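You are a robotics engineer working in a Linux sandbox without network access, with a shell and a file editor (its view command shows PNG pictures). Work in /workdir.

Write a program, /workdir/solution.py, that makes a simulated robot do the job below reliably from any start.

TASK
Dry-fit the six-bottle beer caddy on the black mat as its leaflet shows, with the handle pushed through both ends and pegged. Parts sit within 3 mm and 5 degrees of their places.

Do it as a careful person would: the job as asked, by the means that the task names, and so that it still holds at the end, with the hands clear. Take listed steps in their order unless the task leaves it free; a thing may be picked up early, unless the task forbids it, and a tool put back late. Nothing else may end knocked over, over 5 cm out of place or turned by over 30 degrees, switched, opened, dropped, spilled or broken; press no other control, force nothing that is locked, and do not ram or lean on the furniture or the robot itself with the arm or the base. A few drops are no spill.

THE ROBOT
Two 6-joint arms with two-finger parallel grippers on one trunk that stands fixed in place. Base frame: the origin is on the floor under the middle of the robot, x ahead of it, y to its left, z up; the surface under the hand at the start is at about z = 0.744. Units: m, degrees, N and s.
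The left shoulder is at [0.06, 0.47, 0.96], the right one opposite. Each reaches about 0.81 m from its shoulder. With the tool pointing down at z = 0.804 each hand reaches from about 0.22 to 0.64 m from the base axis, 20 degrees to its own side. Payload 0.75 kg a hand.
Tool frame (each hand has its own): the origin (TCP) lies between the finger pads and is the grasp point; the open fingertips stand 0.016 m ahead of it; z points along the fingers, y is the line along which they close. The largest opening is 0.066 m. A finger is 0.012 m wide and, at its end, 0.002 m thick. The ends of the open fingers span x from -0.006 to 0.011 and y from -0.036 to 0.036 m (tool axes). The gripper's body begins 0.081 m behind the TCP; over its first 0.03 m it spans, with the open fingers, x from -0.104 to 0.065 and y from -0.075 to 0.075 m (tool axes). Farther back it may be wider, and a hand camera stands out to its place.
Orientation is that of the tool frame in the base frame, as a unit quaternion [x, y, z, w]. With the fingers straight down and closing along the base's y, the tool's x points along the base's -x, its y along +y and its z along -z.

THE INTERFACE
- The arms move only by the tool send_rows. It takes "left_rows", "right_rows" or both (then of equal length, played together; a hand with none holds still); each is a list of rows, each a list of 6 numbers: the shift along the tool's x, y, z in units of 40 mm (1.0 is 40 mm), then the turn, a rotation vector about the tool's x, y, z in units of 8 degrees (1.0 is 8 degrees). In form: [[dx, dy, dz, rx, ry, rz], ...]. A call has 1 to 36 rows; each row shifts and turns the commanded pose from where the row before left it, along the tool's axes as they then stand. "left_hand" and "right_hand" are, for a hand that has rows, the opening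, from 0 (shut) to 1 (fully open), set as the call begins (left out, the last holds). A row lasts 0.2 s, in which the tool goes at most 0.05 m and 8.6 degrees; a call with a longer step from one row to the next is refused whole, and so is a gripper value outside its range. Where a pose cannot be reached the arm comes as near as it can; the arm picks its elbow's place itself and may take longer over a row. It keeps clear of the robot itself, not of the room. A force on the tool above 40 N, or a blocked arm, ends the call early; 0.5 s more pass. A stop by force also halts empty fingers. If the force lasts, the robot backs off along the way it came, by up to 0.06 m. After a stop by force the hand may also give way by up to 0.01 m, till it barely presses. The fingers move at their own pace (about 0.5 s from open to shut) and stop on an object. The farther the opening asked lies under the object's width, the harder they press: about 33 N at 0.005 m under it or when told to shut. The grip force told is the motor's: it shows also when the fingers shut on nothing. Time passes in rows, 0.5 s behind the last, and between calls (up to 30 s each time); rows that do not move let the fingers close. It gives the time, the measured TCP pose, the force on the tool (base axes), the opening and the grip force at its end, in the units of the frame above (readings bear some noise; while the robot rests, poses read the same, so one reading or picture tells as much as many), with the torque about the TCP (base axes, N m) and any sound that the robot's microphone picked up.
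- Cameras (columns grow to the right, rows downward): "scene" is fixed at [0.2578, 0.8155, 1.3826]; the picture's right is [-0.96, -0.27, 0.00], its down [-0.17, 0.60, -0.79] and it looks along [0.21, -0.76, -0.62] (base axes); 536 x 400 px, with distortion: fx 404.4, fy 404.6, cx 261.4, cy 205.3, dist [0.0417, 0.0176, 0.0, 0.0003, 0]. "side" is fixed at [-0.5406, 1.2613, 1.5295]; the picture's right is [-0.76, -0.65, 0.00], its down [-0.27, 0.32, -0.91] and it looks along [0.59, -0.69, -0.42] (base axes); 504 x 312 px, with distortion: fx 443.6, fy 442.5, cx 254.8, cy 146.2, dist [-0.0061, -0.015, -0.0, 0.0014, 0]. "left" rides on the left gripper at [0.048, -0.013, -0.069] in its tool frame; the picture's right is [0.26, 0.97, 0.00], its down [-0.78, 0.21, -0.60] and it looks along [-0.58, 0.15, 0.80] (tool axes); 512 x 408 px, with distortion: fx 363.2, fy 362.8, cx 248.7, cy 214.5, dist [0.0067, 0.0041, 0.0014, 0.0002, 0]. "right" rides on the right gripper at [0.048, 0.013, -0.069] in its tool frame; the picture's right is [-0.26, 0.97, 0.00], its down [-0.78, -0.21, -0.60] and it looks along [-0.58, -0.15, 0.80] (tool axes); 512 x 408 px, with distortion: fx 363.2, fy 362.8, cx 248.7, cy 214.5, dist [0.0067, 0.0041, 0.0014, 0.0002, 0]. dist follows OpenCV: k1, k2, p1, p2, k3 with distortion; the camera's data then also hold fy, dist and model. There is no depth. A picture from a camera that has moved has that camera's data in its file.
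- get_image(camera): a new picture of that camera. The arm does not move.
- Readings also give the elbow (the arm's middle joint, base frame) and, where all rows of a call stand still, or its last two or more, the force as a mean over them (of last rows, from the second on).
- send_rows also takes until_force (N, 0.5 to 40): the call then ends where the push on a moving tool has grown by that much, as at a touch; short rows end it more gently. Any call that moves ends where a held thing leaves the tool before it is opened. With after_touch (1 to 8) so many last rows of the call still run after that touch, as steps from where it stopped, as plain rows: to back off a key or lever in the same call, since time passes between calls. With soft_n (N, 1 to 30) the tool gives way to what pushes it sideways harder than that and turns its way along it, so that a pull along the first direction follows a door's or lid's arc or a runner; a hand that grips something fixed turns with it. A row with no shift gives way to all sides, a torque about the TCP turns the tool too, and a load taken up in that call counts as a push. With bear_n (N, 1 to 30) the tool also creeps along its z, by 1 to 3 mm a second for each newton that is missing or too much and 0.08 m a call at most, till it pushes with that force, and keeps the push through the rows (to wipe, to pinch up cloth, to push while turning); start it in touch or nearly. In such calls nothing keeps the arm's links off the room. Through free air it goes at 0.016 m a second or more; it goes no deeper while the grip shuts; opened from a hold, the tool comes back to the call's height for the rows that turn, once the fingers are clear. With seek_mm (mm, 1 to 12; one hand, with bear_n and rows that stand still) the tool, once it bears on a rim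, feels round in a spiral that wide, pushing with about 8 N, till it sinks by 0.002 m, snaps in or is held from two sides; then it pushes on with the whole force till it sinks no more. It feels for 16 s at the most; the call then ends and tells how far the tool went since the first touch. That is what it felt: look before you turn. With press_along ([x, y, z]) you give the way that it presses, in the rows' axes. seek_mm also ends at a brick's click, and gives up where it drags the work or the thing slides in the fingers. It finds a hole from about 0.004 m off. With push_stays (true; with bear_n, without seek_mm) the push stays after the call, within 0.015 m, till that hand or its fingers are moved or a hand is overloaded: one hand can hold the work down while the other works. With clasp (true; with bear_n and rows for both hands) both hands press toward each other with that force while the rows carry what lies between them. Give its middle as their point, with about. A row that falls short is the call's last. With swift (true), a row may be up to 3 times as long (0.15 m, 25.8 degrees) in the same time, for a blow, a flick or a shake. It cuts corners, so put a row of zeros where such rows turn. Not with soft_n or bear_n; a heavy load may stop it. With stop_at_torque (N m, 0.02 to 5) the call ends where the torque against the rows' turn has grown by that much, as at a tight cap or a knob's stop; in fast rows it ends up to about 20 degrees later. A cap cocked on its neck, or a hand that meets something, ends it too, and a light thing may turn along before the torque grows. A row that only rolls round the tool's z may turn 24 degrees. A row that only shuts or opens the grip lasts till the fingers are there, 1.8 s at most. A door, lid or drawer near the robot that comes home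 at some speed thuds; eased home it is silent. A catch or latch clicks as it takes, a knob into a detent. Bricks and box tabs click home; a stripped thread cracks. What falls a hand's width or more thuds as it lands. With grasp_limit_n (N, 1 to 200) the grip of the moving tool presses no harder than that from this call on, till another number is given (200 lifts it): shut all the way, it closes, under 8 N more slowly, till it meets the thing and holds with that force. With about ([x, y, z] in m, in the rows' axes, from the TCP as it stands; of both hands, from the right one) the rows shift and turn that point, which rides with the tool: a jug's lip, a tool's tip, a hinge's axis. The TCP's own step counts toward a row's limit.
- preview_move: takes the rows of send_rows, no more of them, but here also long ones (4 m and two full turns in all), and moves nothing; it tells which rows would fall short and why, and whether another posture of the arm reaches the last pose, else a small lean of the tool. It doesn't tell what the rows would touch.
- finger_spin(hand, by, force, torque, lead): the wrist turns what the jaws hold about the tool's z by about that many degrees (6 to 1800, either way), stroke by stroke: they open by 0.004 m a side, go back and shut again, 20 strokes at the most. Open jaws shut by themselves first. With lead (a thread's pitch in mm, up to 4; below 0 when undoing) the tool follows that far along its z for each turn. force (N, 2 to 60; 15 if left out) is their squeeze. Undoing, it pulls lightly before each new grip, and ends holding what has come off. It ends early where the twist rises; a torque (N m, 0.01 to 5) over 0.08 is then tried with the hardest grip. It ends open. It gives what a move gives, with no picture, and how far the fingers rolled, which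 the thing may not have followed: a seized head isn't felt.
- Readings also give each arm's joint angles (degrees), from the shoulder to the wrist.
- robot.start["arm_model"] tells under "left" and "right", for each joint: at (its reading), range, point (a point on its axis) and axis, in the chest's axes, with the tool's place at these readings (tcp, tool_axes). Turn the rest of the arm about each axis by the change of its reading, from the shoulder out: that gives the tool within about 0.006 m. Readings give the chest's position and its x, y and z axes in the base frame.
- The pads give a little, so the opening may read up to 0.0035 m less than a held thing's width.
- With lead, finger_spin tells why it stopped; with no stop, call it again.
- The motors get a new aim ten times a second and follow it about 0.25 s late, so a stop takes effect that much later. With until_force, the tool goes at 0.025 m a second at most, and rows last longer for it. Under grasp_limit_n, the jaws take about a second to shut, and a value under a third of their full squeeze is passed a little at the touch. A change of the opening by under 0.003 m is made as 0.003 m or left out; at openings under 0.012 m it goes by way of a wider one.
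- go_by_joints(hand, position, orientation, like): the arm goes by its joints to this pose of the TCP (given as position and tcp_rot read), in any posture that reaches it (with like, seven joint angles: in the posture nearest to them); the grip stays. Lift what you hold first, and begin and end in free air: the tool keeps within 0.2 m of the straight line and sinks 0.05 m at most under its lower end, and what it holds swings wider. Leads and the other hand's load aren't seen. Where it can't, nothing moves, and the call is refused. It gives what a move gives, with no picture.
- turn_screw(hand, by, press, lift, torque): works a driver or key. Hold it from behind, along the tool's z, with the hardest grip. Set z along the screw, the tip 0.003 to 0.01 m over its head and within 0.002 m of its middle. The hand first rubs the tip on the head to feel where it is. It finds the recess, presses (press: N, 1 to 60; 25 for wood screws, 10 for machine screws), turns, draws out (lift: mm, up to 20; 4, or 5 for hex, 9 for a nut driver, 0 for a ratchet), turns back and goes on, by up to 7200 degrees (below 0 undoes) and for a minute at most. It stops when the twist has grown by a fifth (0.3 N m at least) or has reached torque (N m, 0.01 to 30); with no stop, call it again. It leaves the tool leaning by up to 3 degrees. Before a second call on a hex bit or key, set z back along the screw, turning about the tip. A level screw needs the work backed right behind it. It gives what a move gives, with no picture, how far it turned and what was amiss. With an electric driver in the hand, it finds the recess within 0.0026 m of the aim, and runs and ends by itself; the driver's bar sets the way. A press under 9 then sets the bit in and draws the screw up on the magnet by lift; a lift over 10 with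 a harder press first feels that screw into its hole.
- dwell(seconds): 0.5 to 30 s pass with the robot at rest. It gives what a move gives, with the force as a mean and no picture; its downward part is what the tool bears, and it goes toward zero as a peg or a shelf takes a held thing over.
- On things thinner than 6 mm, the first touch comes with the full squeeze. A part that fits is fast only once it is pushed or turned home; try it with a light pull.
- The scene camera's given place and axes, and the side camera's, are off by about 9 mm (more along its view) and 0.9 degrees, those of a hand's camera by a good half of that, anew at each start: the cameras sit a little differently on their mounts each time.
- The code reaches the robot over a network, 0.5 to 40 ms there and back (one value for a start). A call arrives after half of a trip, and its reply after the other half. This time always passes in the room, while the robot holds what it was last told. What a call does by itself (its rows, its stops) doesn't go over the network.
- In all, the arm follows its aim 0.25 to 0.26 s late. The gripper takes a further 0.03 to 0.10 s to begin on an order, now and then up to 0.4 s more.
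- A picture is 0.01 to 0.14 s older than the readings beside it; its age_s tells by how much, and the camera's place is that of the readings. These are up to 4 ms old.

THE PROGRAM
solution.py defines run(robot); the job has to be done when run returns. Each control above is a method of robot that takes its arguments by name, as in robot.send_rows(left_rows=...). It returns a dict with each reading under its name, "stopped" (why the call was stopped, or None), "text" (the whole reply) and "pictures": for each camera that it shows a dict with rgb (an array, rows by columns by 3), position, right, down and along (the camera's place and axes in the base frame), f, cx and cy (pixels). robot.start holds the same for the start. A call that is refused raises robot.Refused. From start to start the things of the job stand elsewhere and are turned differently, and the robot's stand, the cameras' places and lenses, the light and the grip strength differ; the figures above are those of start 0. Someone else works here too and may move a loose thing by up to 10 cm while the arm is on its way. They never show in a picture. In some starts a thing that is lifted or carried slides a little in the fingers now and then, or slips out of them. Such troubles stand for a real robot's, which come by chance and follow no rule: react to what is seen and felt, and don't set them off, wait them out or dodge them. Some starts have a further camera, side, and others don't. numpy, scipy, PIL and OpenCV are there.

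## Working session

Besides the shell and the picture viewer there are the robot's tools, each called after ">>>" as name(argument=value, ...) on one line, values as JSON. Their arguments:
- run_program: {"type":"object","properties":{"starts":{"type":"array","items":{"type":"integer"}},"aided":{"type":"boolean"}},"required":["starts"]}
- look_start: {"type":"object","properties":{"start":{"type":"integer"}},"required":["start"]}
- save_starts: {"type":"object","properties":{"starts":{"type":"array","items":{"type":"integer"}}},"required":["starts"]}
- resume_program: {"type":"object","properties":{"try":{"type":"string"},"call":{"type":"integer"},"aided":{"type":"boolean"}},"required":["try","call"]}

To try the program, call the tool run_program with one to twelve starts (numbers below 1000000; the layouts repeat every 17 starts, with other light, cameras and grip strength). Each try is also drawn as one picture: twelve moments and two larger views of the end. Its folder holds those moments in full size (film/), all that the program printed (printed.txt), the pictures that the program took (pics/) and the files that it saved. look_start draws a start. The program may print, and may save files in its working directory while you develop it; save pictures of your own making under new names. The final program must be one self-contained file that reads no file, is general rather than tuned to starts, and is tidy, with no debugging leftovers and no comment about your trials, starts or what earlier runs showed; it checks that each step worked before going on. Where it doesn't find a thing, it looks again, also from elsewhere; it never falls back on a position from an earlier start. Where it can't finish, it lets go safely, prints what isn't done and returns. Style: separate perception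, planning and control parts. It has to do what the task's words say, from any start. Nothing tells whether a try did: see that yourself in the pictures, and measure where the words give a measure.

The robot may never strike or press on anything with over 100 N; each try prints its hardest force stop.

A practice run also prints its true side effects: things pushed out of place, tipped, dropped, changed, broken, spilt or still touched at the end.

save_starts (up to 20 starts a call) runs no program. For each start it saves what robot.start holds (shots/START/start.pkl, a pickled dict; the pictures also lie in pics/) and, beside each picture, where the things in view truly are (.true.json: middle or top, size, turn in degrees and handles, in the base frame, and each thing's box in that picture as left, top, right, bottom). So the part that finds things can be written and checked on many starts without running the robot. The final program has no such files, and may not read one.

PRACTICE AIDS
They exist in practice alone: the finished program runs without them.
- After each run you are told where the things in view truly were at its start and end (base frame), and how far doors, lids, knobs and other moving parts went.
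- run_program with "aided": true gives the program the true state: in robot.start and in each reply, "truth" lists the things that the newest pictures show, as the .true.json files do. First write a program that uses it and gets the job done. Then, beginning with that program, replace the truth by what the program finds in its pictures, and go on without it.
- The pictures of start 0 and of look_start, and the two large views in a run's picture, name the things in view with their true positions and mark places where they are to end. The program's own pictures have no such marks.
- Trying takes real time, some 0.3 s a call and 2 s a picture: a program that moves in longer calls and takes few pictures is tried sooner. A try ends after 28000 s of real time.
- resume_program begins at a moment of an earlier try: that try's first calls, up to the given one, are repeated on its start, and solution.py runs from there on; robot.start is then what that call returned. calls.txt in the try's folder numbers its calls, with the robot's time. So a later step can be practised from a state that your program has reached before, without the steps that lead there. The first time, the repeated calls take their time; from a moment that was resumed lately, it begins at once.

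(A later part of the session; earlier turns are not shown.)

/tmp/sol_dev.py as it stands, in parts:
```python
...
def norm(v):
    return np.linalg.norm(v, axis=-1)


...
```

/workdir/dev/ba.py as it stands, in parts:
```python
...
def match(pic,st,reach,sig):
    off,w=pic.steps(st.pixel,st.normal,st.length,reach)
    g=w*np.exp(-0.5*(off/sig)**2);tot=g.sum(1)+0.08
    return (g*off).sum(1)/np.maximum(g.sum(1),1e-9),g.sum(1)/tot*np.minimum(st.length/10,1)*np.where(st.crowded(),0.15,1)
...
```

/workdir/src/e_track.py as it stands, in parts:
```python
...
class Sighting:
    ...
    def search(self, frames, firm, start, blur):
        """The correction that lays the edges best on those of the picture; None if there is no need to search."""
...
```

View /workdir/v/a.png

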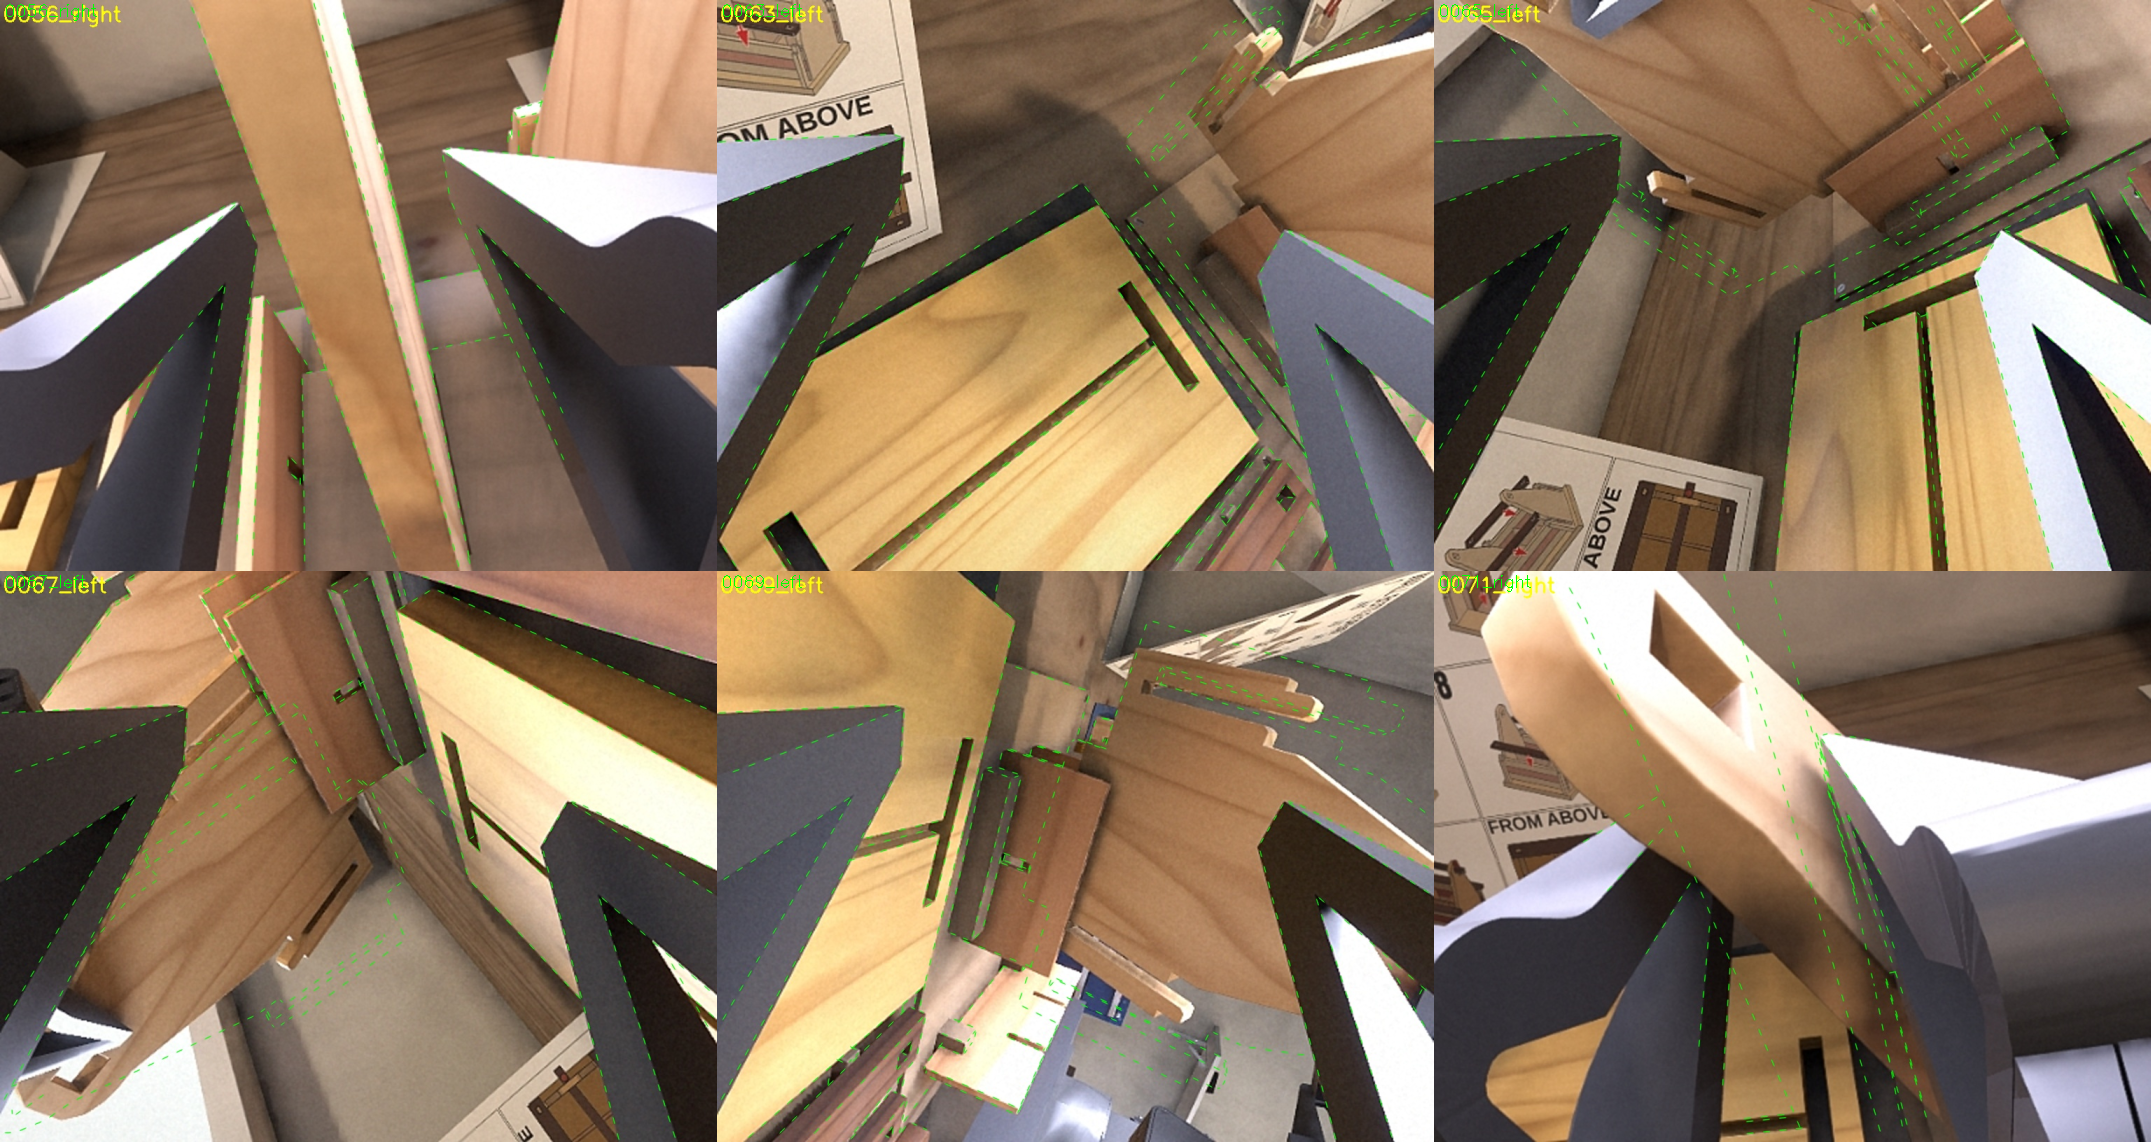

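```bash
cd /workdir && cat > dev/t_slide.py <<'E'
import sys,re,glob,numpy as np,os
runs=sorted(glob.glob('runs/0[3-6]*_start*'))
tot={}
for r in runs:
    if not os.path.exists(r+'/log.txt'): continue
    cur=None;looks=[]
    def flush():
        if cur and looks:
            k=re.sub(r'\d','',cur[1]);tot[k]=tot.get(k,0)+1
            v=max(looks,key=lambda l:np.linalg.norm(l[1][:3]))
            if np.linalg.norm(v[1][:3])>4.5 or np.linalg.norm(v[1][3:])>6: print(r[5:],cur,v[0],v[1],'first',looks[0][0],looks[0][1])
    for l in open(r+'/log.txt'):
        m=re.match(r'\s*(\d+)\s+\d+ take (\S+) (\S+)',l)
        if m and m.group(2)!='->': flush();cur=(int(m.group(1)),m.group(2),m.group(3));looks=[]
        if re.search(r' stroke',l): flush();cur=None;looks=[]
        m=re.search(r'^\s*(\d+).*look ->.*inhand \[([^\]]*)\]',l)
        if m and cur: looks.append((int(m.group(1)),np.array(m.group(2).split(),float)))
    flush()
print(tot)
E
python3 dev/t_slide.py | cut -c1-220; grep -h "slipped out" runs/0[3-6]*/printed.txt | sort | uniq -c
```

```text
030_start113 (835, 'peg0', 'right') 876 [1.1 0.7 4.7 0.4 0.8 2.2] first 837 [  1.1  -2.2  -0.1 -52.7 -80.5  85.4]
032_start113 (885, 'peg1', 'right') 888 [ -7.5   1.3  -1.1  83.5  69.7 -48.3] first 888 [ -7.5   1.3  -1.1  83.5  69.7 -48.3]
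033_start103 (76, 'end_panel1', 'left') 80 [  57.4    0.   -15.4    0.3 -114.1   -0. ] first 78 [  57.2    0.   -14.9    0.4 -114.5   -0. ]
033_start103 (197, 'short_divider1', 'left') 201 [-5.2 -0.  76.1 -1.3 75.5  0.1] first 199 [-5.1 -0.  75.9 -1.3 75.7  0.1]
033_start103 (241, 'pale_slat0', 'right') 243 [ 8.000e+01 -0.000e+00  2.363e+02 -1.000e-01  1.195e+02  1.000e-01] first 243 [ 8.000e+01 -0.000e+00  2.363e+02 -1.000e-01  1.195e+02  1.000e-01]
033_start103 (446, 'pale_slat0', 'left') 450 [-126.4   -0.6   69.2    1.3   92.4    0.7] first 448 [-126.4   -0.7   69.1    1.6   92.4    0.9]
033_start105 (119, 'end_panel1', 'left') 121 [ 5.430e+01 -1.000e-01 -2.450e+01  1.000e-01 -1.045e+02  4.000e-01] first 121 [ 5.430e+01 -1.000e-01 -2.450e+01  1.000e-01 -1.045e+02  4.000e-01]
033_start105 (219, 'short_divider1', 'left') 223 [-29.1  -0.1  70.9  -0.1  60.3  -0.2] first 221 [-29.   -0.1  70.9  -0.1  60.2  -0.3]
033_start105 (262, 'pale_slat0', 'right') 264 [  28.2    0.   103.5 -149.2    0.2  -99.9] first 264 [  28.2    0.   103.5 -149.2    0.2  -99.9]
033_start105 (339, 'red_slat0', 'right') 343 [-4.540e+01 -1.000e-01  1.166e+02 -2.000e-01  5.970e+01 -0.000e+00] first 341 [-45.4  -0.  116.5  -0.2  59.7   0. ]
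033_start105 (398, 'pale_slat2', 'right') 402 [ -38.1   -0.   117.   -99.3   -1.2 -149.6] first 400 [ -38.    -0.   116.8  -99.2   -1.3 -149.6]
033_start105 (454, 'top_rail0', 'left') 459 [183.2  -0.7 171.9 -65.3 114.8  97.1] first 457 [183.1  -0.6 171.7 -65.4 115.   96.8]
033_start105 (530, 'top_rail1', 'left') 532 [ -31.2    0.    24.5 -172.1   -0.3   50.3] first 532 [ -31.2    0.    24.5 -172.1   -0.3   50.3]
033_start106 (116, 'end_panel1', 'left') 118 [ 55.7   0.  -24.    0.  -82.1   0.4] first 118 [ 55.7   0.  -24.    0.  -82.1   0.4]
033_start106 (224, 'short_divider1', 'left') 226 [-20.5   0.   74.9  -0.2  59.4   0.1] first 226 [-20.5   0.   74.9  -0.2  59.4   0.1]
033_start106 (265, 'pale_slat0', 'right') 269 [-3.890e+01 -0.000e+00  1.186e+02 -1.096e+02  1.000e-01 -1.427e+02] first 267 [-38.9  -0.  118.5 109.5  -0.5 142.8]
033_start106 (299, 'pale_slat1', 'right') 304 [ 54.   -0.   -9.2 173.3  -0.3 -48. ] first 302 [ 53.7  -0.   -8.  172.7  -0.2 -47.5]
033_start106 (335, 'red_slat0', 'right') 339 [ 5.580e+01 -1.000e-01  1.133e+02 -3.000e-01  1.193e+02  6.000e-01] first 337 [ 55.9  -0.  113.1  -0.3 119.6   0.7]
033_start106 (401, 'pale_slat2', 'right') 403 [ -38.    -0.   118.2  -99.7    0.7 -149.7] first 403 [ -38.    -0.   118.2  -99.7    0.7 -149.7]
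033_start106 (431, 'pale_slat3', 'right') 436 [ 6.160e+01  1.000e-01 -4.030e+01  1.661e+02 -1.000e-01 -6.870e+01] first 434 [ 61.5   0.  -39.5 165.9  -0.3 -68.4]
033_start106 (635, 'handle0', 'right') 647 [-4.1 -0.   3.7 -0.2  1.5  1.5] first 647 [-4.1 -0.   3.7 -0.2  1.5  1.5]
033_start106 (817, 'peg0', 'right') 832 [-0.3 -0.   0.9 -0.  -6.1 -0. ] first 829 [ 0.1 -0.   0.4 -0.2 -5.8  0.6]
033_start107 (81, 'end_panel1', 'left') 85 [ 5.450e+01 -0.000e+00 -2.310e+01 -1.000e-01 -1.055e+02  2.000e-01] first 83 [ 5.390e+01  0.000e+00 -2.210e+01  1.000e-01 -1.064e+02  2.000e-01]
033_start107 (170, 'short_divider1', 'left') 174 [ 48.4   0.1  83.1  -0.1 -74.8   0.7] first 172 [ 48.2   0.1  83.    0.1 -74.5   1.1]
033_start107 (208, 'pale_slat0', 'right') 212 [ 3.300e+01 -1.000e-01  1.209e+02  2.000e-01  1.048e+02  1.000e-01] first 210 [ 3.300e+01 -1.000e-01  1.208e+02  2.000e-01  1.049e+02 -2.000e-01]
033_start107 (288, 'red_slat0', 'right') 290 [-3.370e+01 -1.000e-01  1.207e+02 -1.000e-01 -1.128e+02  3.000e-01] first 290 [-3.370e+01 -1.000e-01  1.207e+02 -1.000e-01 -1.128e+02  3.000e-01]
033_start107 (360, 'pale_slat2', 'right') 364 [-2.350e+01 -1.000e-01  1.233e+02 -8.000e-01  7.540e+01  4.000e-01] first 362 [-2.340e+01 -1.000e-01  1.233e+02 -1.100e+00  7.530e+01  7.000e-01]
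033_start107 (520, 'handle0', 'right') 537 [-3.9  0.1  4.6 -1.  -0.1 -1.7] first 532 [ 0.1  0.   0.9 -0.6  0.4 -0.4]
033_start108 (114, 'end_panel1', 'left') 116 [ 55.3  -0.1 -23.1  -0.3 -81.8  -0.1] first 116 [ 55.3  -0.1 -23.1  -0.3 -81.8  -0.1]
033_start108 (238, 'short_divider1', 'left') 240 [-20.3  -0.2  53.3   1.1  66.2   2. ] first 240 [-20.3  -0.2  53.3   1.1  66.2   2. ]
033_start108 (285, 'pale_slat0', 'right') 287 [-2.350e+01 -1.000e-01  1.233e+02 -1.182e+02 -1.000e-01 -1.354e+02] first 287 [-2.350e+01 -1.000e-01  1.233e+02 -1.182e+02 -1.000e-01 -1.354e+02]
033_start108 (317, 'pale_slat1', 'right') 320 [ 70.8  -0.  -22.2 175.7  -0.3 -34.2] first 320 [ 70.8  -0.  -22.2 175.7  -0.3 -34.2]
033_start108 (360, 'red_slat0', 'right') 362 [ 33.8   0.  121.9   0.3  96.7   0.7] first 362 [ 33.8   0.  121.9   0.3  96.7   0.7]
033_start108 (414, 'pale_slat2', 'right') 416 [-29.5   0.  122.2   0.2  67.5   0.2] first 416 [-29.5   0.  122.2   0.2  67.5   0.2]
033_start108 (655, 'handle0', 'right') 690 [-16.8  -0.4   5.4  -1.6   0.2   0.5] first 667 [-1.3  0.   0.7  1.5  1.4  1.5]
033_start110 (152, 'end_panel1', 'left') 154 [ 58.8   0.1 -16.    0.4 -89.9   0.5] first 154 [ 58.8   0.1 -16.    0.4 -89.9   0.5]
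033_start110 (271, 'short_divider1', 'left') 273 [-21.3  -0.   75.5  -0.2  59.2  -0.1] first 273 [-21.3  -0.   75.5  -0.2  59.2  -0.1]
033_start110 (323, 'pale_slat0', 'right') 325 [ 33.7   0.  121.1  -0.4 135.3   0.7] first 325 [ 33.7   0.  121.1  -0.4 135.3   0.7]
033_start110 (376, 'red_slat1', 'right') 378 [ -52.2   -0.   131.3 -100.2   -0.  -149.4] first 378 [ -52.2   -0.   131.3 -100.2   -0.  -149.4]
033_start110 (437, 'pale_slat2', 'right') 439 [-34.   -0.  121.4  -0.7 -89.8  -0.9] first 439 [-34.   -0.  121.4  -0.7 -89.8  -0.9]
033_start110 (615, 'handle0', 'right') 630 [-5.  -0.   2.7 -0.9  0.6  0. ] first 627 [-3.4  0.   1.9 -0.5  0.4  0.5]
034_start103 (241, 'pale_slat0', 'right') 245 [ 1.083e+02 -1.000e-01  2.242e+02 -6.000e-01  1.274e+02  1.100e+00] first 243 [ 1.084e+02 -1.000e-01  2.241e+02 -7.000e-01  1.273e+02  1.300e+00]
034_start103 (303, 'red_slat0', 'right') 305 [ 33.4   0.  123.1 142.2  -0.4 110. ] first 305 [ 33.4   0.  123.1 142.2  -0.4 110. ]
035_start112 (123, 'end_panel1', 'left') 127 [ 57.3   0.  -15.4   0.5 -83.    0.3] first 125 [ 57.    0.  -15.    0.5 -83.4   0.2]
035_start112 (231, 'short_divider1', 'left') 233 [-2.2 -0.1 58.9  1.6 75.5  2.2] first 233 [-2.2 -0.1 58.9  1.6 75.5  2.2]
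035_start112 (275, 'pale_slat0', 'right') 277 [-23.1   0.  123.5 118.3  -0.5 135.3] first 277 [-23.1   0.  123.5 118.3  -0.5 135.3]
035_start112 (334, 'red_slat0', 'right') 338 [ 3.350e+01 -1.000e-01  1.236e+02  5.000e-01  1.041e+02 -5.000e-01] first 336 [ 3.340e+01 -1.000e-01  1.236e+02  7.000e-01  1.042e+02 -6.000e-01]
035_start112 (369, 'red_slat1', 'left') 393 [-6.3 -0.1  4.4  0.1 -1.5  0.1] first 381 [-1.5  0.   1.  -0.  -0.2  0. ]
035_start112 (497, 'red_slat1', 'right') 499 [-84.3  -0.7  42.4  88.9  24.2 -11.9] first 499 [-84.3  -0.7  42.4  88.9  24.2 -11.9]
035_start112 (529, 'pale_slat2', 'right') 532 [-22.9   0.  121.9   0.   82.1   0.4] first 532 [-22.9   0.  121.9   0.   82.1   0.4]
035_start114 (123, 'end_panel1', 'left') 125 [  58.5    0.   -15.7    0.2 -104.     0.6] first 125 [  58.5    0.   -15.7    0.2 -104.     0.6]
035_start114 (241, 'short_divider1', 'left') 245 [-60.3   0.   77.5  -0.3  45.1  -0. ] first 243 [-60.3  -0.   77.4  -0.4  45.   -0. ]
035_start114 (281, 'pale_slat0', 'right') 283 [ -40.    -0.   136.8 -160.8    0.8   79.2] first 283 [ -40.    -0.   136.8 -160.8    0.8   79.2]
035_start114 (314, 'pale_slat1', 'right') 316 [-110.7   -0.    61.9    0.6 -133.5   -1.6] first 316 [-110.7   -0.    61.9    0.6 -133.5   -1.6]
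035_start114 (349, 'red_slat0', 'right') 353 [ 33.5  -0.  122.1 141.8  -0.8 109.9] first 351 [ 33.6  -0.  121.9 141.8  -0.7 109.9]
035_start114 (406, 'pale_slat2', 'right') 410 [-44.8   0.  115.8  -0.4  60.1   0.4] first 408 [-4.470e+01  1.000e-01  1.155e+02 -1.000e-01  6.020e+01  3.000e-01]
035_start114 (578, 'handle0', 'right') 604 [-5.5 -0.4  2.3  0.1 -0.7 -2.3] first 591 [-2.9  0.1  0.5 -0.  -0.6 -1.1]
035_start114 (664, 'peg0', 'right') 666 [  34.1   -0.2   -5.5    2.5 -174.1   23. ] first 666 [  34.1   -0.2   -5.5    2.5 -174.1   23. ]
035_start116 (148, 'end_panel1', 'left') 151 [ 5.740e+01 -1.000e-01 -1.780e+01 -1.763e+02 -3.000e-01  3.590e+01] first 151 [ 5.740e+01 -1.000e-01 -1.780e+01 -1.763e+02 -3.000e-01  3.590e+01]
035_start116 (237, 'long_divider0', 'left') 242 [102.9   0.  -42.1 -33.9   0.3 176.2] first 240 [ 1.028e+02  1.000e-01 -4.220e+01 -3.640e+01  5.000e-01  1.760e+02]
035_start116 (286, 'short_divider0', 'left') 291 [ -14.    -1.4  107.1 -156.8   -3.5   85.1] first 289 [ -11.4   -0.    96.8 -156.7   -1.    86.1]
035_start116 (505, 'short_divider0', 'right') 507 [ 59.3   0.1  83.7   2.  -92.    0.3] first 507 [ 59.3   0.1  83.7   2.  -92.    0.3]
035_start116 (516, 'short_divider0', 'left') 520 [-29.3  -0.  110.7  -1.1 136.7   0.7] first 518 [-29.3  -0.  110.6  -0.9 135.8   0.5]
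035_start116 (1025, 'short_divider0', 'right') 1029 [ 58.5  -0.1  -5.4  -0.  -69.4   0.2] first 1027 [ 58.4  -0.1  -5.5  -0.  -69.7   0.2]
035_start116 (1036, 'short_divider0', 'left') 1038 [-2.4 -0.3 58.5  0.8 82.6  2.3] first 1038 [-2.4 -0.3 58.5  0.8 82.6  2.3]
035_start117 (96, 'end_panel1', 'left') 100 [ 56.3  -0.  -15.   -0.  -90.4  -0.1] first 98 [ 56.3   0.  -14.9   0.  -90.6   0. ]
035_start117 (226, 'short_divider1', 'left') 228 [-25.9  -0.3  94.5   1.2  60.7   1.7] first 228 [-25.9  -0.3  94.5   1.2  60.7   1.7]
035_start117 (266, 'pale_slat0', 'right') 270 [-22.4  -0.  123.1 118.4  -0.3 135.3] first 268 [-22.4  -0.  123.  118.3  -0.3 135.5]
035_start117 (335, 'red_slat0', 'right') 339 [ 33.6   0.  122.7  -0.5 104.3   0.6] first 337 [ 33.6   0.  122.6  -0.6 104.3   0.7]
035_start117 (391, 'pale_slat2', 'right') 395 [-22.1   0.  123.7  -0.   82.3   0.2] first 393 [-22.    0.  123.6   0.2  82.3   0.3]
035_start117 (427, 'pale_slat3', 'right') 432 [-61.9  -0.6  33.3  89.8  17.3 -17.8] first 430 [-61.7  -0.5  33.2  89.7  17.4 -17.8]
035_start117 (579, 'handle0', 'right') 598 [-4.3 -0.2  1.9 -0.3 -0.4 -1.1] first 591 [-1.9  0.1  2.2  0.4 -0.3 -0.7]
035_start118 (187, 'end_panel1', 'left') 191 [ 57.3  -0.1 -14.9   0.3 -98.2   0.4] first 189 [ 57.   -0.1 -14.2   0.4 -98.7   0.4]
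035_start118 (339, 'pale_slat0', 'right') 343 [ 3.380e+01 -1.000e-01  1.232e+02  3.000e-01  9.720e+01  6.000e-01] first 341 [ 3.39e+01 -1.00e-01  1.23e+02  2.00e-01  9.72e+01  6.00e-01]
035_start118 (413, 'red_slat0', 'right') 417 [  39.8    0.   118.3 -149.3    0.4 -100.3] first 415 [  39.8    0.   118.2 -149.1    0.5 -100.2]
035_start118 (471, 'pale_slat2', 'right') 473 [ 40.6  -0.  138.8   0.5 104.8   0.3] first 473 [ 40.6  -0.  138.8   0.5 104.8   0.3]
035_start119 (152, 'end_panel1', 'left') 154 [ 5.89e+01 -1.00e-01 -1.71e+01 -2.00e-01 -1.05e+02  3.00e-01] first 154 [ 5.89e+01 -1.00e-01 -1.71e+01 -2.00e-01 -1.05e+02  3.00e-01]
035_start119 (259, 'short_divider1', 'left') 263 [ 35.2  -0.   43.6  -0.2 -74.9  -0.2] first 261 [ 34.8  -0.   43.7  -0.3 -75.4  -0.1]
035_start119 (305, 'pale_slat0', 'right') 309 [-4.550e+01  1.000e-01  1.173e+02  3.000e-01  5.980e+01 -2.000e-01] first 307 [-4.560e+01  1.000e-01  1.171e+02  4.000e-01  5.980e+01 -4.000e-01]
035_start119 (358, 'red_slat0', 'right') 360 [ 40.4   0.  119.4   0.7 104.8  -0.4] first 360 [ 40.4   0.  119.4   0.7 104.8  -0.4]
035_start119 (419, 'pale_slat2', 'right') 421 [-5.300e+01  1.000e-01  1.347e+02  1.002e+02 -8.000e-01  1.491e+02] first 421 [-5.300e+01  1.000e-01  1.347e+02  1.002e+02 -8.000e-01  1.491e+02]
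037_start120 (124, 'end_panel1', 'left') 128 [ 5.69e+01 -1.00e-01 -1.57e+01  1.00e-01 -1.05e+02  3.00e-01] first 126 [  56.7   -0.   -15.2    0.2 -105.5    0.3]
037_start120 (268, 'short_divider1', 'left') 270 [-3.030e+01  1.000e-01  6.890e+01  1.184e+02 -4.400e+00  1.345e+02] first 270 [-3.030e+01  1.000e-01  6.890e+01  1.184e+02 -4.400e+00  1.345e+02]
037_start120 (308, 'pale_slat0', 'right') 310 [-95.    0.  230.6 109.4  -0.8 142.6] first 310 [-95.    0.  230.6 109.4  -0.8 142.6]
037_start120 (362, 'red_slat0', 'right') 364 [ 33.2   0.  122.2   0.2  97.4  -0.2] first 364 [ 33.2   0.  122.2   0.2  97.4  -0.2]
037_start120 (430, 'pale_slat2', 'right') 434 [ -53.7    0.   132.5 -100.3    0.8 -149.2] first 432 [ -53.5    0.   132.2 -100.3    0.9 -149.3]
037_start120 (684, 'peg0', 'right') 702 [-3.2  0.5 -3.7 -0.6 -9.4 -0.8] first 697 [-2.1  0.   1.  -0.  -0.7 -0. ]
037_start123 (74, 'end_panel1', 'left') 76 [ 58.2  -0.  -16.   -0.  -83.9   0.6] first 76 [ 58.2  -0.  -16.   -0.  -83.9   0.6]
037_start123 (197, 'short_divider1', 'left') 199 [-18.9  -0.1  75.3  -2.8  67.8   2. ] first 199 [-18.9  -0.1  75.3  -2.8  67.8   2. ]
037_start123 (238, 'pale_slat0', 'right') 240 [ 4.030e+01 -0.000e+00  1.208e+02  2.000e-01  1.049e+02 -1.000e-01] first 240 [ 4.030e+01 -0.000e+00  1.208e+02  2.000e-01  1.049e+02 -1.000e-01]
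037_start123 (313, 'red_slat0', 'right') 317 [-3.330e+01  1.000e-01  1.209e+02 -1.425e+02  3.000e-01  1.093e+02] first 315 [ -33.3    0.   120.9 -142.3    0.4  109.2]
037_start123 (378, 'pale_slat2', 'right') 380 [ 34.4  -0.  120.8  -0.2 134.9   0.5] first 380 [ 34.4  -0.  120.8  -0.2 134.9   0.5]
037_start128 (134, 'end_panel1', 'left') 138 [ 61.1  -0.1 -10.7   0.  -74.9   0.2] first 136 [ 61.1  -0.1 -10.5   0.  -75.    0.2]
037_start128 (319, 'pale_slat0', 'right') 321 [-28.8  -0.  121.    0.4  59.9  -0.4] first 321 [-28.8  -0.  121.    0.4  59.9  -0.4]
037_start128 (479, 'pale_slat1', 'right') 483 [ 2.210e+01 -0.000e+00  1.413e+02 -1.000e-01  1.123e+02  7.000e-01] first 481 [ 22.   -0.  141.2  -0.2 112.1   0.8]
037_start128 (585, 'pale_slat2', 'right') 587 [-2.460e+01  1.000e-01  1.032e+02  1.000e-01  8.270e+01 -2.000e-01] first 587 [-2.460e+01  1.000e-01  1.032e+02  1.000e-01  8.270e+01 -2.000e-01]
037_start128 (638, 'pale_slat2', 'left') 640 [-1.406e+02 -1.000e-01 -9.200e+00 -9.120e+01  4.000e-01 -1.550e+02] first 640 [-1.406e+02 -1.000e-01 -9.200e+00 -9.120e+01  4.000e-01 -1.550e+02]
037_start128 (652, 'pale_slat2', 'right') 654 [-28.2   0.  141.  110.3  -0.2 142.2] first 654 [-28.2   0.  141.  110.3  -0.2 142.2]
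037_start128 (834, 'pale_slat2', 'left') 837 [-126.4   -2.5   10.8 -139.4  -21.   -89.2] first 837 [-126.4   -2.5   10.8 -139.4  -21.   -89.2]
037_start128 (839, 'pale_slat2', 'left') 841 [-126.4   -2.5   10.8 -139.4  -21.   -89.2] first 841 [-126.4   -2.5   10.8 -139.4  -21.   -89.2]
037_start128 (843, 'pale_slat2', 'left') 845 [-125.8   -2.5  -15.4 -127.8  -23.6 -107.7] first 845 [-125.8   -2.5  -15.4 -127.8  -23.6 -107.7]
037_start128 (847, 'pale_slat2', 'left') 849 [ 138.6    2.5   43.5   15.7 -128.2   18.7] first 849 [ 138.6    2.5   43.5   15.7 -128.2   18.7]
037_start128 (852, 'pale_slat2', 'left') 854 [-138.1   -1.1  -41.5 -129.6   -4.  -120.4] first 854 [-138.1   -1.1  -41.5 -129.6   -4.  -120.4]
037_start130 (117, 'end_panel1', 'left') 119 [ 5.880e+01 -1.000e-01 -1.680e+01 -7.000e-01 -1.118e+02 -1.000e-01] first 119 [ 5.880e+01 -1.000e-01 -1.680e+01 -7.000e-01 -1.118e+02 -1.000e-01]
< truncated lines 105-309 >
...7    0.6] first 79 [  63.    -0.2    3.4    0.2 -118.7    0.6]
057_start179 (154, 'end_panel1', 'left') 156 [ 6.140e+01 -1.000e-01 -1.870e+01 -3.000e-01 -1.047e+02  3.000e-01] first 156 [ 6.140e+01 -1.000e-01 -1.870e+01 -3.000e-01 -1.047e+02  3.000e-01]
057_start183 (130, 'end_panel1', 'left') 132 [ 5.850e+01  0.000e+00 -1.660e+01 -3.000e-01 -1.043e+02 -1.000e-01] first 132 [ 5.850e+01  0.000e+00 -1.660e+01 -3.000e-01 -1.043e+02 -1.000e-01]
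057_start186 (125, 'end_panel1', 'left') 127 [ 58.4  -0.1 -18.4  -0.6 -96.9   0.2] first 127 [ 58.4  -0.1 -18.4  -0.6 -96.9   0.2]
057_start187 (102, 'end_panel1', 'left') 104 [ 57.8   0.  -16.2  -0.5 -89.4   0. ] first 104 [ 57.8   0.  -16.2  -0.5 -89.4   0. ]
057_start188 (144, 'end_panel1', 'left') 146 [ 56.7  -0.1 -14.7  -0.1 -97.2   0.1] first 146 [ 56.7  -0.1 -14.7  -0.1 -97.2   0.1]
058_start181 (101, 'end_panel1', 'left') 103 [ 5.790e+01 -1.000e-01 -1.670e+01 -4.000e-01 -1.046e+02  2.000e-01] first 103 [ 5.790e+01 -1.000e-01 -1.670e+01 -4.000e-01 -1.046e+02  2.000e-01]
058_start181 (236, 'pale_slat0', 'right') 240 [-4.200e+00 -1.000e-01  1.199e+02  8.000e-01  7.370e+01  1.300e+00] first 238 [-4.000e+00 -1.000e-01  1.196e+02  8.000e-01  7.380e+01  1.200e+00]
058_start181 (270, 'pale_slat1', 'right') 274 [ 5.770e+01 -2.000e-01 -3.000e+00 -1.000e-01  1.649e+02  0.000e+00] first 272 [ 5.650e+01 -1.000e-01 -3.100e+00 -2.000e-01  1.626e+02 -3.000e-01]
058_start181 (304, 'red_slat1', 'right') 307 [  -1.5    0.   118.  -126.8    0.9 -127.5] first 307 [  -1.5    0.   118.  -126.8    0.9 -127.5]
058_start181 (336, 'red_slat0', 'right') 339 [-7.740e+01 -1.000e-01  3.400e+00  1.795e+02 -4.000e-01 -1.230e+01] first 339 [-7.740e+01 -1.000e-01  3.400e+00  1.795e+02 -4.000e-01 -1.230e+01]
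058_start181 (377, 'pale_slat2', 'right') 380 [-24.2  -0.  116.6  -0.   60.    0. ] first 380 [-24.2  -0.  116.6  -0.   60.    0. ]
058_start181 (382, 'pale_slat2', 'right') 386 [-24.    0.  116.1   0.3  59.9  -0.4] first 384 [-2.39e+01  1.00e-01  1.16e+02  3.00e-01  6.00e+01 -5.00e-01]
058_start181 (440, 'pale_slat3', 'right') 445 [-5.360e+01 -1.000e-01  1.400e+01  1.791e+02  1.000e-01 -1.210e+01] first 443 [-5.350e+01 -1.000e-01  1.370e+01  1.791e+02  2.000e-01 -1.220e+01]
058_start181 (678, 'peg0', 'right') 682 [   7.2    0.6    2.7 -102.5   97.1   32.2] first 680 [   7.2    0.5    2.4 -101.6   96.2   34. ]
058_start189 (100, 'end_panel1', 'left') 102 [ 59.7   0.1 -16.9   0.  -97.2   0.4] first 102 [ 59.7   0.1 -16.9   0.  -97.2   0.4]
058_start189 (230, 'short_divider1', 'left') 232 [-30.1  -0.   72.6  -0.1  74.9  -0.1] first 232 [-30.1  -0.   72.6  -0.1  74.9  -0.1]
058_start189 (277, 'pale_slat0', 'right') 281 [ 27.6   0.  116.5  -0.2 120.    0.3] first 279 [ 2.770e+01 -0.000e+00  1.163e+02 -2.000e-01  1.200e+02  1.000e-01]
058_start189 (337, 'red_slat0', 'right') 341 [-3.970e+01 -1.000e-01  1.119e+02  3.000e-01  5.210e+01 -1.000e-01] first 339 [-3.960e+01 -1.000e-01  1.117e+02  5.000e-01  5.210e+01 -1.000e-01]
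058_start189 (399, 'pale_slat2', 'right') 401 [-2.450e+01 -1.000e-01  1.142e+02  1.009e+02 -3.000e-01  1.488e+02] first 401 [-2.450e+01 -1.000e-01  1.142e+02  1.009e+02 -3.000e-01  1.488e+02]
058_start189 (528, 'handle0', 'right') 544 [-7.   0.4  8.9  1.8 -0.7  1.6] first 538 [-0.5  0.1 -0.4 -0.2 -0.3 -0.8]
058_start190 (127, 'end_panel1', 'left') 129 [ 56.7  -0.1 -16.7  -0.1 -82.3   0.5] first 129 [ 56.7  -0.1 -16.7  -0.1 -82.3   0.5]
058_start190 (227, 'short_divider1', 'left') 229 [-37.   -0.1  90.1  -0.4  74.5  -0. ] first 229 [-37.   -0.1  90.1  -0.4  74.5  -0. ]
058_start190 (272, 'pale_slat0', 'right') 274 [ 2.550e+01 -1.000e-01  1.172e+02  1.498e+02  7.000e-01  9.910e+01] first 274 [ 2.550e+01 -1.000e-01  1.172e+02  1.498e+02  7.000e-01  9.910e+01]
058_start190 (325, 'red_slat0', 'right') 327 [ 2.630e+01  1.000e-01  1.175e+02  6.000e-01  8.130e+01 -4.000e-01] first 327 [ 2.630e+01  1.000e-01  1.175e+02  6.000e-01  8.130e+01 -4.000e-01]
058_start190 (387, 'pale_slat2', 'right') 389 [-3.290e+01 -1.000e-01  1.148e+02  9.020e+01 -1.200e+00  1.553e+02] first 389 [-3.290e+01 -1.000e-01  1.148e+02  9.020e+01 -1.200e+00  1.553e+02]
058_start191 (84, 'end_panel1', 'left') 86 [ 58.9   0.  -17.5  -0.5 -97.1  -0.2] first 86 [ 58.9   0.  -17.5  -0.5 -97.1  -0.2]
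058_start191 (191, 'short_divider1', 'left') 193 [-30.   -0.1  72.1  -0.4  60.2  -0. ] first 193 [-30.   -0.1  72.1  -0.4  60.2  -0. ]
058_start191 (242, 'pale_slat0', 'right') 244 [-3.300e+01 -1.000e-01  1.142e+02 -2.000e-01  5.980e+01  1.000e-01] first 244 [-3.300e+01 -1.000e-01  1.142e+02 -2.000e-01  5.980e+01  1.000e-01]
058_start191 (348, 'pale_slat2', 'right') 352 [  37.3    0.    -4.1   -0.2 -142.7   -0.7] first 350 [ 3.710e+01  0.000e+00 -3.800e+00 -3.000e-01 -1.425e+02 -1.000e-01]
058_start191 (690, 'red_slat0', 'right') 692 [-3.300e+01 -0.000e+00  1.136e+02 -0.000e+00  6.770e+01 -1.000e-01] first 692 [-3.300e+01 -0.000e+00  1.136e+02 -0.000e+00  6.770e+01 -1.000e-01]
058_start191 (942, 'pale_slat3', 'right') 944 [ 47.9   0.  107.7   0.2 127.6  -1.4] first 944 [ 47.9   0.  107.7   0.2 127.6  -1.4]
058_start192 (115, 'end_panel1', 'left') 117 [ 57.8  -0.  -15.7   0.2 -89.    0.8] first 117 [ 57.8  -0.  -15.7   0.2 -89.    0.8]
058_start192 (215, 'short_divider1', 'left') 219 [-41.   -0.   66.2  -0.5  51.8   0.1] first 217 [-41.   -0.   66.   -0.5  51.7   0.2]
058_start192 (264, 'pale_slat0', 'right') 268 [ -31.4    0.   112.5 -109.6   -0.2 -142.7] first 266 [-31.3  -0.  112.2 109.6   0.  142.7]
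058_start192 (347, 'red_slat0', 'right') 349 [ 47.9  -0.  107.6   0.  112.6   0.8] first 349 [ 47.9  -0.  107.6   0.  112.6   0.8]
058_start192 (406, 'pale_slat2', 'right') 408 [ 3.460e+01 -1.000e-01  1.130e+02 -9.000e-01  1.276e+02  1.100e+00] first 408 [ 3.460e+01 -1.000e-01  1.130e+02 -9.000e-01  1.276e+02  1.100e+00]
058_start193 (107, 'end_panel1', 'left') 109 [ 57.1  -0.1 -15.1  -0.7 -89.2   0.1] first 109 [ 57.1  -0.1 -15.1  -0.7 -89.2   0.1]
058_start193 (214, 'short_divider1', 'left') 218 [ 43.5  -0.2  36.2  -0.6 -74.7  -0.3] first 216 [ 43.3  -0.2  36.2  -0.7 -75.1  -0.2]
058_start193 (264, 'pale_slat0', 'right') 266 [-39.3   0.  112.5   0.6  60.2   0. ] first 266 [-39.3   0.  112.5   0.6  60.2   0. ]
058_start193 (302, 'pale_slat1', 'right') 307 [ 7.480e+01 -1.000e-01 -1.730e+01 -1.749e+02  6.000e-01  4.040e+01] first 305 [ 7.480e+01 -1.000e-01 -1.630e+01  1.755e+02 -6.000e-01 -3.980e+01]
058_start193 (337, 'red_slat0', 'right') 341 [ 3.320e+01 -1.000e-01  1.142e+02  2.000e-01  1.046e+02  3.000e-01] first 339 [ 3.330e+01 -1.000e-01  1.141e+02  4.000e-01  1.045e+02  3.000e-01]
058_start193 (394, 'pale_slat2', 'right') 396 [-38.6   0.  111.9  -0.2  75.    0.6] first 396 [-38.6   0.  111.9  -0.2  75.    0.6]
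061_start194 (52, 'end_panel0', 'right') 144 [33.9  0.9 -6.4  0.1 -0.9  0.9] first 63 [-0.4  0.   0.7  0.   0.  -0. ]
061_start194 (169, 'end_panel1', 'left') 171 [ 5.75e+01 -1.00e-01 -1.71e+01 -3.00e-01 -1.12e+02  4.00e-01] first 171 [ 5.75e+01 -1.00e-01 -1.71e+01 -3.00e-01 -1.12e+02  4.00e-01]
061_start195 (141, 'end_panel1', 'left') 145 [ 5.710e+01  1.000e-01 -1.600e+01  9.000e-01 -1.052e+02  4.000e-01] first 143 [ 5.660e+01  1.000e-01 -1.510e+01  1.100e+00 -1.061e+02  4.000e-01]
061_start195 (247, 'short_divider1', 'left') 251 [-28.3  -0.1  48.   -0.3  75.6   0.2] first 249 [-28.3  -0.1  47.9  -0.3  75.6   0.2]
061_start195 (293, 'pale_slat0', 'right') 295 [ 2.680e+01 -1.000e-01  1.185e+02  3.000e-01  9.710e+01 -3.000e-01] first 295 [ 2.680e+01 -1.000e-01  1.185e+02  3.000e-01  9.710e+01 -3.000e-01]
061_start195 (353, 'red_slat1', 'right') 357 [-5.410e+01  1.000e-01  1.055e+02  1.097e+02 -3.000e-01  1.426e+02] first 355 [-5.400e+01  1.000e-01  1.052e+02  1.096e+02 -5.000e-01  1.425e+02]
061_start195 (409, 'pale_slat2', 'right') 413 [ 27.3   0.  116.5  -0.4 119.8   0.5] first 411 [ 27.4   0.  116.3  -0.4 119.8   0.4]
061_start195 (661, 'peg1', 'right') 665 [ 4.130e+01 -0.000e+00  5.300e+00 -1.000e-01  1.426e+02  0.000e+00] first 663 [ 41.1  -0.    6.   -0.2 143.1   0. ]
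061_start196 (124, 'end_panel1', 'left') 126 [ 5.800e+01 -1.000e-01 -1.630e+01  2.000e-01 -1.115e+02  8.000e-01] first 126 [ 5.800e+01 -1.000e-01 -1.630e+01  2.000e-01 -1.115e+02  8.000e-01]
061_start196 (376, 'pale_slat0', 'right') 380 [ 2.740e+01 -1.000e-01  1.155e+02  9.000e-01  1.122e+02 -1.000e-01] first 378 [ 2.740e+01 -0.000e+00  1.155e+02  8.000e-01  1.124e+02 -1.000e-01]
061_start196 (406, 'pale_slat1', 'right') 411 [ 5.640e+01  1.000e-01 -7.500e+00  0.000e+00 -1.531e+02  2.300e+00] first 409 [ 5.620e+01  0.000e+00 -8.000e+00 -4.000e-01 -1.554e+02 -1.000e-01]
061_start196 (438, 'red_slat0', 'right') 441 [6.200e+00 1.000e-01 6.610e+01 1.000e-01 1.119e+02 7.000e-01] first 441 [6.200e+00 1.000e-01 6.610e+01 1.000e-01 1.119e+02 7.000e-01]
061_start196 (502, 'pale_slat2', 'right') 504 [-3.200e+01  1.000e-01  1.133e+02  4.000e-01  6.000e+01 -3.000e-01] first 504 [-3.200e+01  1.000e-01  1.133e+02  4.000e-01  6.000e+01 -3.000e-01]
061_start196 (535, 'pale_slat3', 'right') 538 [ 6.530e+01 -1.000e-01 -3.470e+01  1.699e+02 -1.000e-01 -5.760e+01] first 538 [ 6.530e+01 -1.000e-01 -3.470e+01  1.699e+02 -1.000e-01 -5.760e+01]
061_start197 (78, 'end_panel1', 'left') 80 [ 58.3   0.  -15.7   0.1 -89.8   0.5] first 80 [ 58.3   0.  -15.7   0.1 -89.8   0.5]
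061_start197 (203, 'short_divider1', 'left') 207 [-14.2  -0.2  55.7   1.4  67.6   2.3] first 205 [-14.1  -0.2  55.7   1.6  67.7   2.3]
061_start197 (246, 'pale_slat0', 'right') 250 [ 2.710e+01 -1.000e-01  1.158e+02  1.265e+02 -3.000e-01  1.265e+02] first 248 [ 27.   -0.  115.8 126.1  -0.3 126. ]
061_start197 (301, 'red_slat0', 'right') 305 [ 2.750e+01 -2.000e-01  1.177e+02  3.000e-01  8.190e+01 -1.000e-01] first 303 [ 27.8  -0.2 117.6   0.3  82.2  -0.3]
061_start197 (359, 'pale_slat2', 'right') 361 [-11.3  -0.2 137.  118.2  -0.5 135.2] first 361 [-11.3  -0.2 137.  118.2  -0.5 135.2]
061_start197 (410, 'top_rail0', 'right') 414 [ 9.660e+01 -0.000e+00  2.333e+02 -1.000e+00  1.418e+02  1.000e-01] first 412 [ 9.660e+01 -0.000e+00  2.332e+02 -8.000e-01  1.417e+02 -2.000e-01]
061_start197 (595, 'peg0', 'right') 620 [  2.2   0.1  -7.8  -2.8 -22.5  -1.3] first 607 [-0.4 -0.  -0.2 -0.  -0.  -0. ]
061_start198 (97, 'end_panel1', 'left') 99 [ 56.7   0.  -14.3  -0.4 -81.8  -0.1] first 99 [ 56.7   0.  -14.3  -0.4 -81.8  -0.1]
061_start199 (97, 'end_panel1', 'left') 101 [ 58.6   0.1 -15.6   0.3 -90.9  -0. ] first 99 [ 58.5   0.1 -15.3   0.3 -91.2   0. ]
061_start199 (218, 'short_divider1', 'left') 220 [ 4.030e+01  1.000e-01  3.930e+01  1.012e+02  1.500e+00 -1.478e+02] first 220 [ 4.030e+01  1.000e-01  3.930e+01  1.012e+02  1.500e+00 -1.478e+02]
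061_start199 (260, 'pale_slat0', 'right') 264 [ -32.1   -0.   113.9 -100.8    0.  -148.9] first 262 [ -31.9   -0.   113.6 -100.9    0.4 -149. ]
061_start199 (301, 'pale_slat1', 'right') 306 [ 54.1   0.   -7.7 175.    0.2 -34.5] first 304 [ 54.1   0.   -7.6 175.1   0.2 -34.5]
061_start199 (337, 'red_slat0', 'right') 341 [-4.020e+01  1.000e-01  1.114e+02  7.000e-01  5.240e+01  1.000e-01] first 339 [-4.020e+01  1.000e-01  1.113e+02  8.000e-01  5.240e+01 -0.000e+00]
061_start199 (405, 'pale_slat2', 'right') 409 [-3.890e+01 -1.000e-01  1.111e+02 -9.930e+01 -6.000e-01 -1.497e+02] first 407 [-3.880e+01 -1.000e-01  1.108e+02 -9.920e+01 -5.000e-01 -1.498e+02]
061_start199 (575, 'handle0', 'right') 591 [-5.4 -0.9  2.5 -0.1 -0.7 -0.8] first 587 [-2.2 -0.1  0.8 -0.3 -0.7 -0.1]
061_start200 (96, 'end_panel1', 'left') 98 [ 57.3   0.  -14.5  -0.2 -89.7   0.1] first 98 [ 57.3   0.  -14.5  -0.2 -89.7   0.1]
061_start200 (200, 'short_divider1', 'left') 204 [-33.1  -0.1  46.1   0.1  68.1  -0. ] first 202 [-33.1  -0.1  46.    0.2  68.   -0. ]
061_start200 (249, 'pale_slat0', 'right') 253 [ 34.2  -0.2 132.2   0.8 112.3  -0.2] first 251 [ 3.420e+01 -1.000e-01  1.321e+02  6.000e-01  1.124e+02 -9.000e-01]
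061_start200 (322, 'red_slat0', 'right') 326 [-1.870e+01 -1.000e-01  1.177e+02 -2.000e-01  6.720e+01 -1.000e-01] first 324 [-1.880e+01 -1.000e-01  1.176e+02 -1.000e-01  6.720e+01 -1.000e-01]
061_start200 (405, 'pale_slat2', 'right') 407 [-3.120e+01 -1.000e-01  1.152e+02  8.960e+01 -6.000e-01  1.558e+02] first 407 [-3.120e+01 -1.000e-01  1.152e+02  8.960e+01 -6.000e-01  1.558e+02]
061_start200 (447, 'pale_slat3', 'right') 450 [-63.2   0.1  33.7  88.5  17.  -18. ] first 450 [-63.2   0.1  33.7  88.5  17.  -18. ]
061_start201 (94, 'end_panel1', 'left') 98 [ 5.420e+01 -8.000e-01  3.680e+01  1.000e-01  1.174e+02 -4.000e-01] first 96 [ 49.7   0.2  37.2  -0.2 121.    0.3]
061_start201 (131, 'long_divider0', 'left') 136 [-58.6   0.1  25.3  -0.6  61.    0.3] first 134 [-58.6   0.1  25.1  -0.6  60.9   0.4]
061_start201 (179, 'short_divider0', 'left') 182 [ 3.430e+01  1.000e-01  4.540e+01  9.950e+01  1.500e+00 -1.494e+02] first 182 [ 3.430e+01  1.000e-01  4.540e+01  9.950e+01  1.500e+00 -1.494e+02]
061_start201 (223, 'short_divider1', 'left') 227 [-2.400e+00 -1.000e-01  4.210e+01  2.000e-01  1.048e+02  1.600e+00] first 225 [-2.200e+00 -1.000e-01  4.180e+01  5.000e-01  1.047e+02  1.700e+00]
061_start201 (265, 'pale_slat0', 'right') 267 [ 4.340e+01  0.000e+00  3.280e+01 -2.000e-01  1.572e+02 -1.000e-01] first 267 [ 4.340e+01  0.000e+00  3.280e+01 -2.000e-01  1.572e+02 -1.000e-01]
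061_start201 (274, 'pale_slat0', 'left') 279 [-3.400e+00  1.000e-01  1.189e+02 -0.000e+00  1.126e+02 -4.000e-01] first 277 [-3.000e+00  1.000e-01  1.184e+02  0.000e+00  1.129e+02 -4.000e-01]
061_start201 (350, 'red_slat0', 'right') 352 [ -97.3    0.   -49.2 -171.1    0.4  -55. ] first 352 [ -97.3    0.   -49.2 -171.1    0.4  -55. ]
061_start201 (360, 'red_slat0', 'left') 364 [ -11.5   -0.2  173.6  -83.5    0.  -158.1] first 363 [-10.6   0.  173.5  80.7   0.  160.9]
061_start201 (365, 'red_slat0', 'left') 369 [ -10.2   -0.2  172.9  -85.8    0.2 -157.7] first 367 [ -11.    -0.3  172.   -84.8   -0.  -157.9]
061_start201 (420, 'pale_slat2', 'right') 422 [ 3.390e+01 -1.000e-01  4.360e+01  1.000e-01  1.207e+02  6.000e-01] first 422 [ 3.390e+01 -1.000e-01  4.360e+01  1.000e-01  1.207e+02  6.000e-01]
061_start201 (431, 'pale_slat2', 'left') 435 [-1.010e+01  1.000e-01  1.717e+02  1.200e+00  1.350e+02 -4.000e-01] first 433 [-9.800e+00  1.000e-01  1.717e+02  5.000e-01  1.351e+02 -2.000e-01]
061_start201 (489, 'top_rail0', 'left') 494 [ 9.570e+01 -0.000e+00  2.323e+02  1.000e-01  1.349e+02 -7.000e-01] first 492 [ 9.580e+01 -0.000e+00  2.322e+02 -1.000e-01  1.350e+02 -5.000e-01]
{'peg': 92, 'end_panel': 160, 'long_divider': 59, 'short_divider': 122, 'pale_slat': 243, 'red_slat': 106, 'top_rail': 93, 'handle': 101}
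      2 Trouble: the handle slipped out of the right hand
      6 Trouble: the pale slat slipped out of the left hand
      1 Trouble: the peg slipped out of the right hand
      2 Trouble: the red slat slipped out of the left hand
      1 Trouble: the top rail slipped out of the left hand
```

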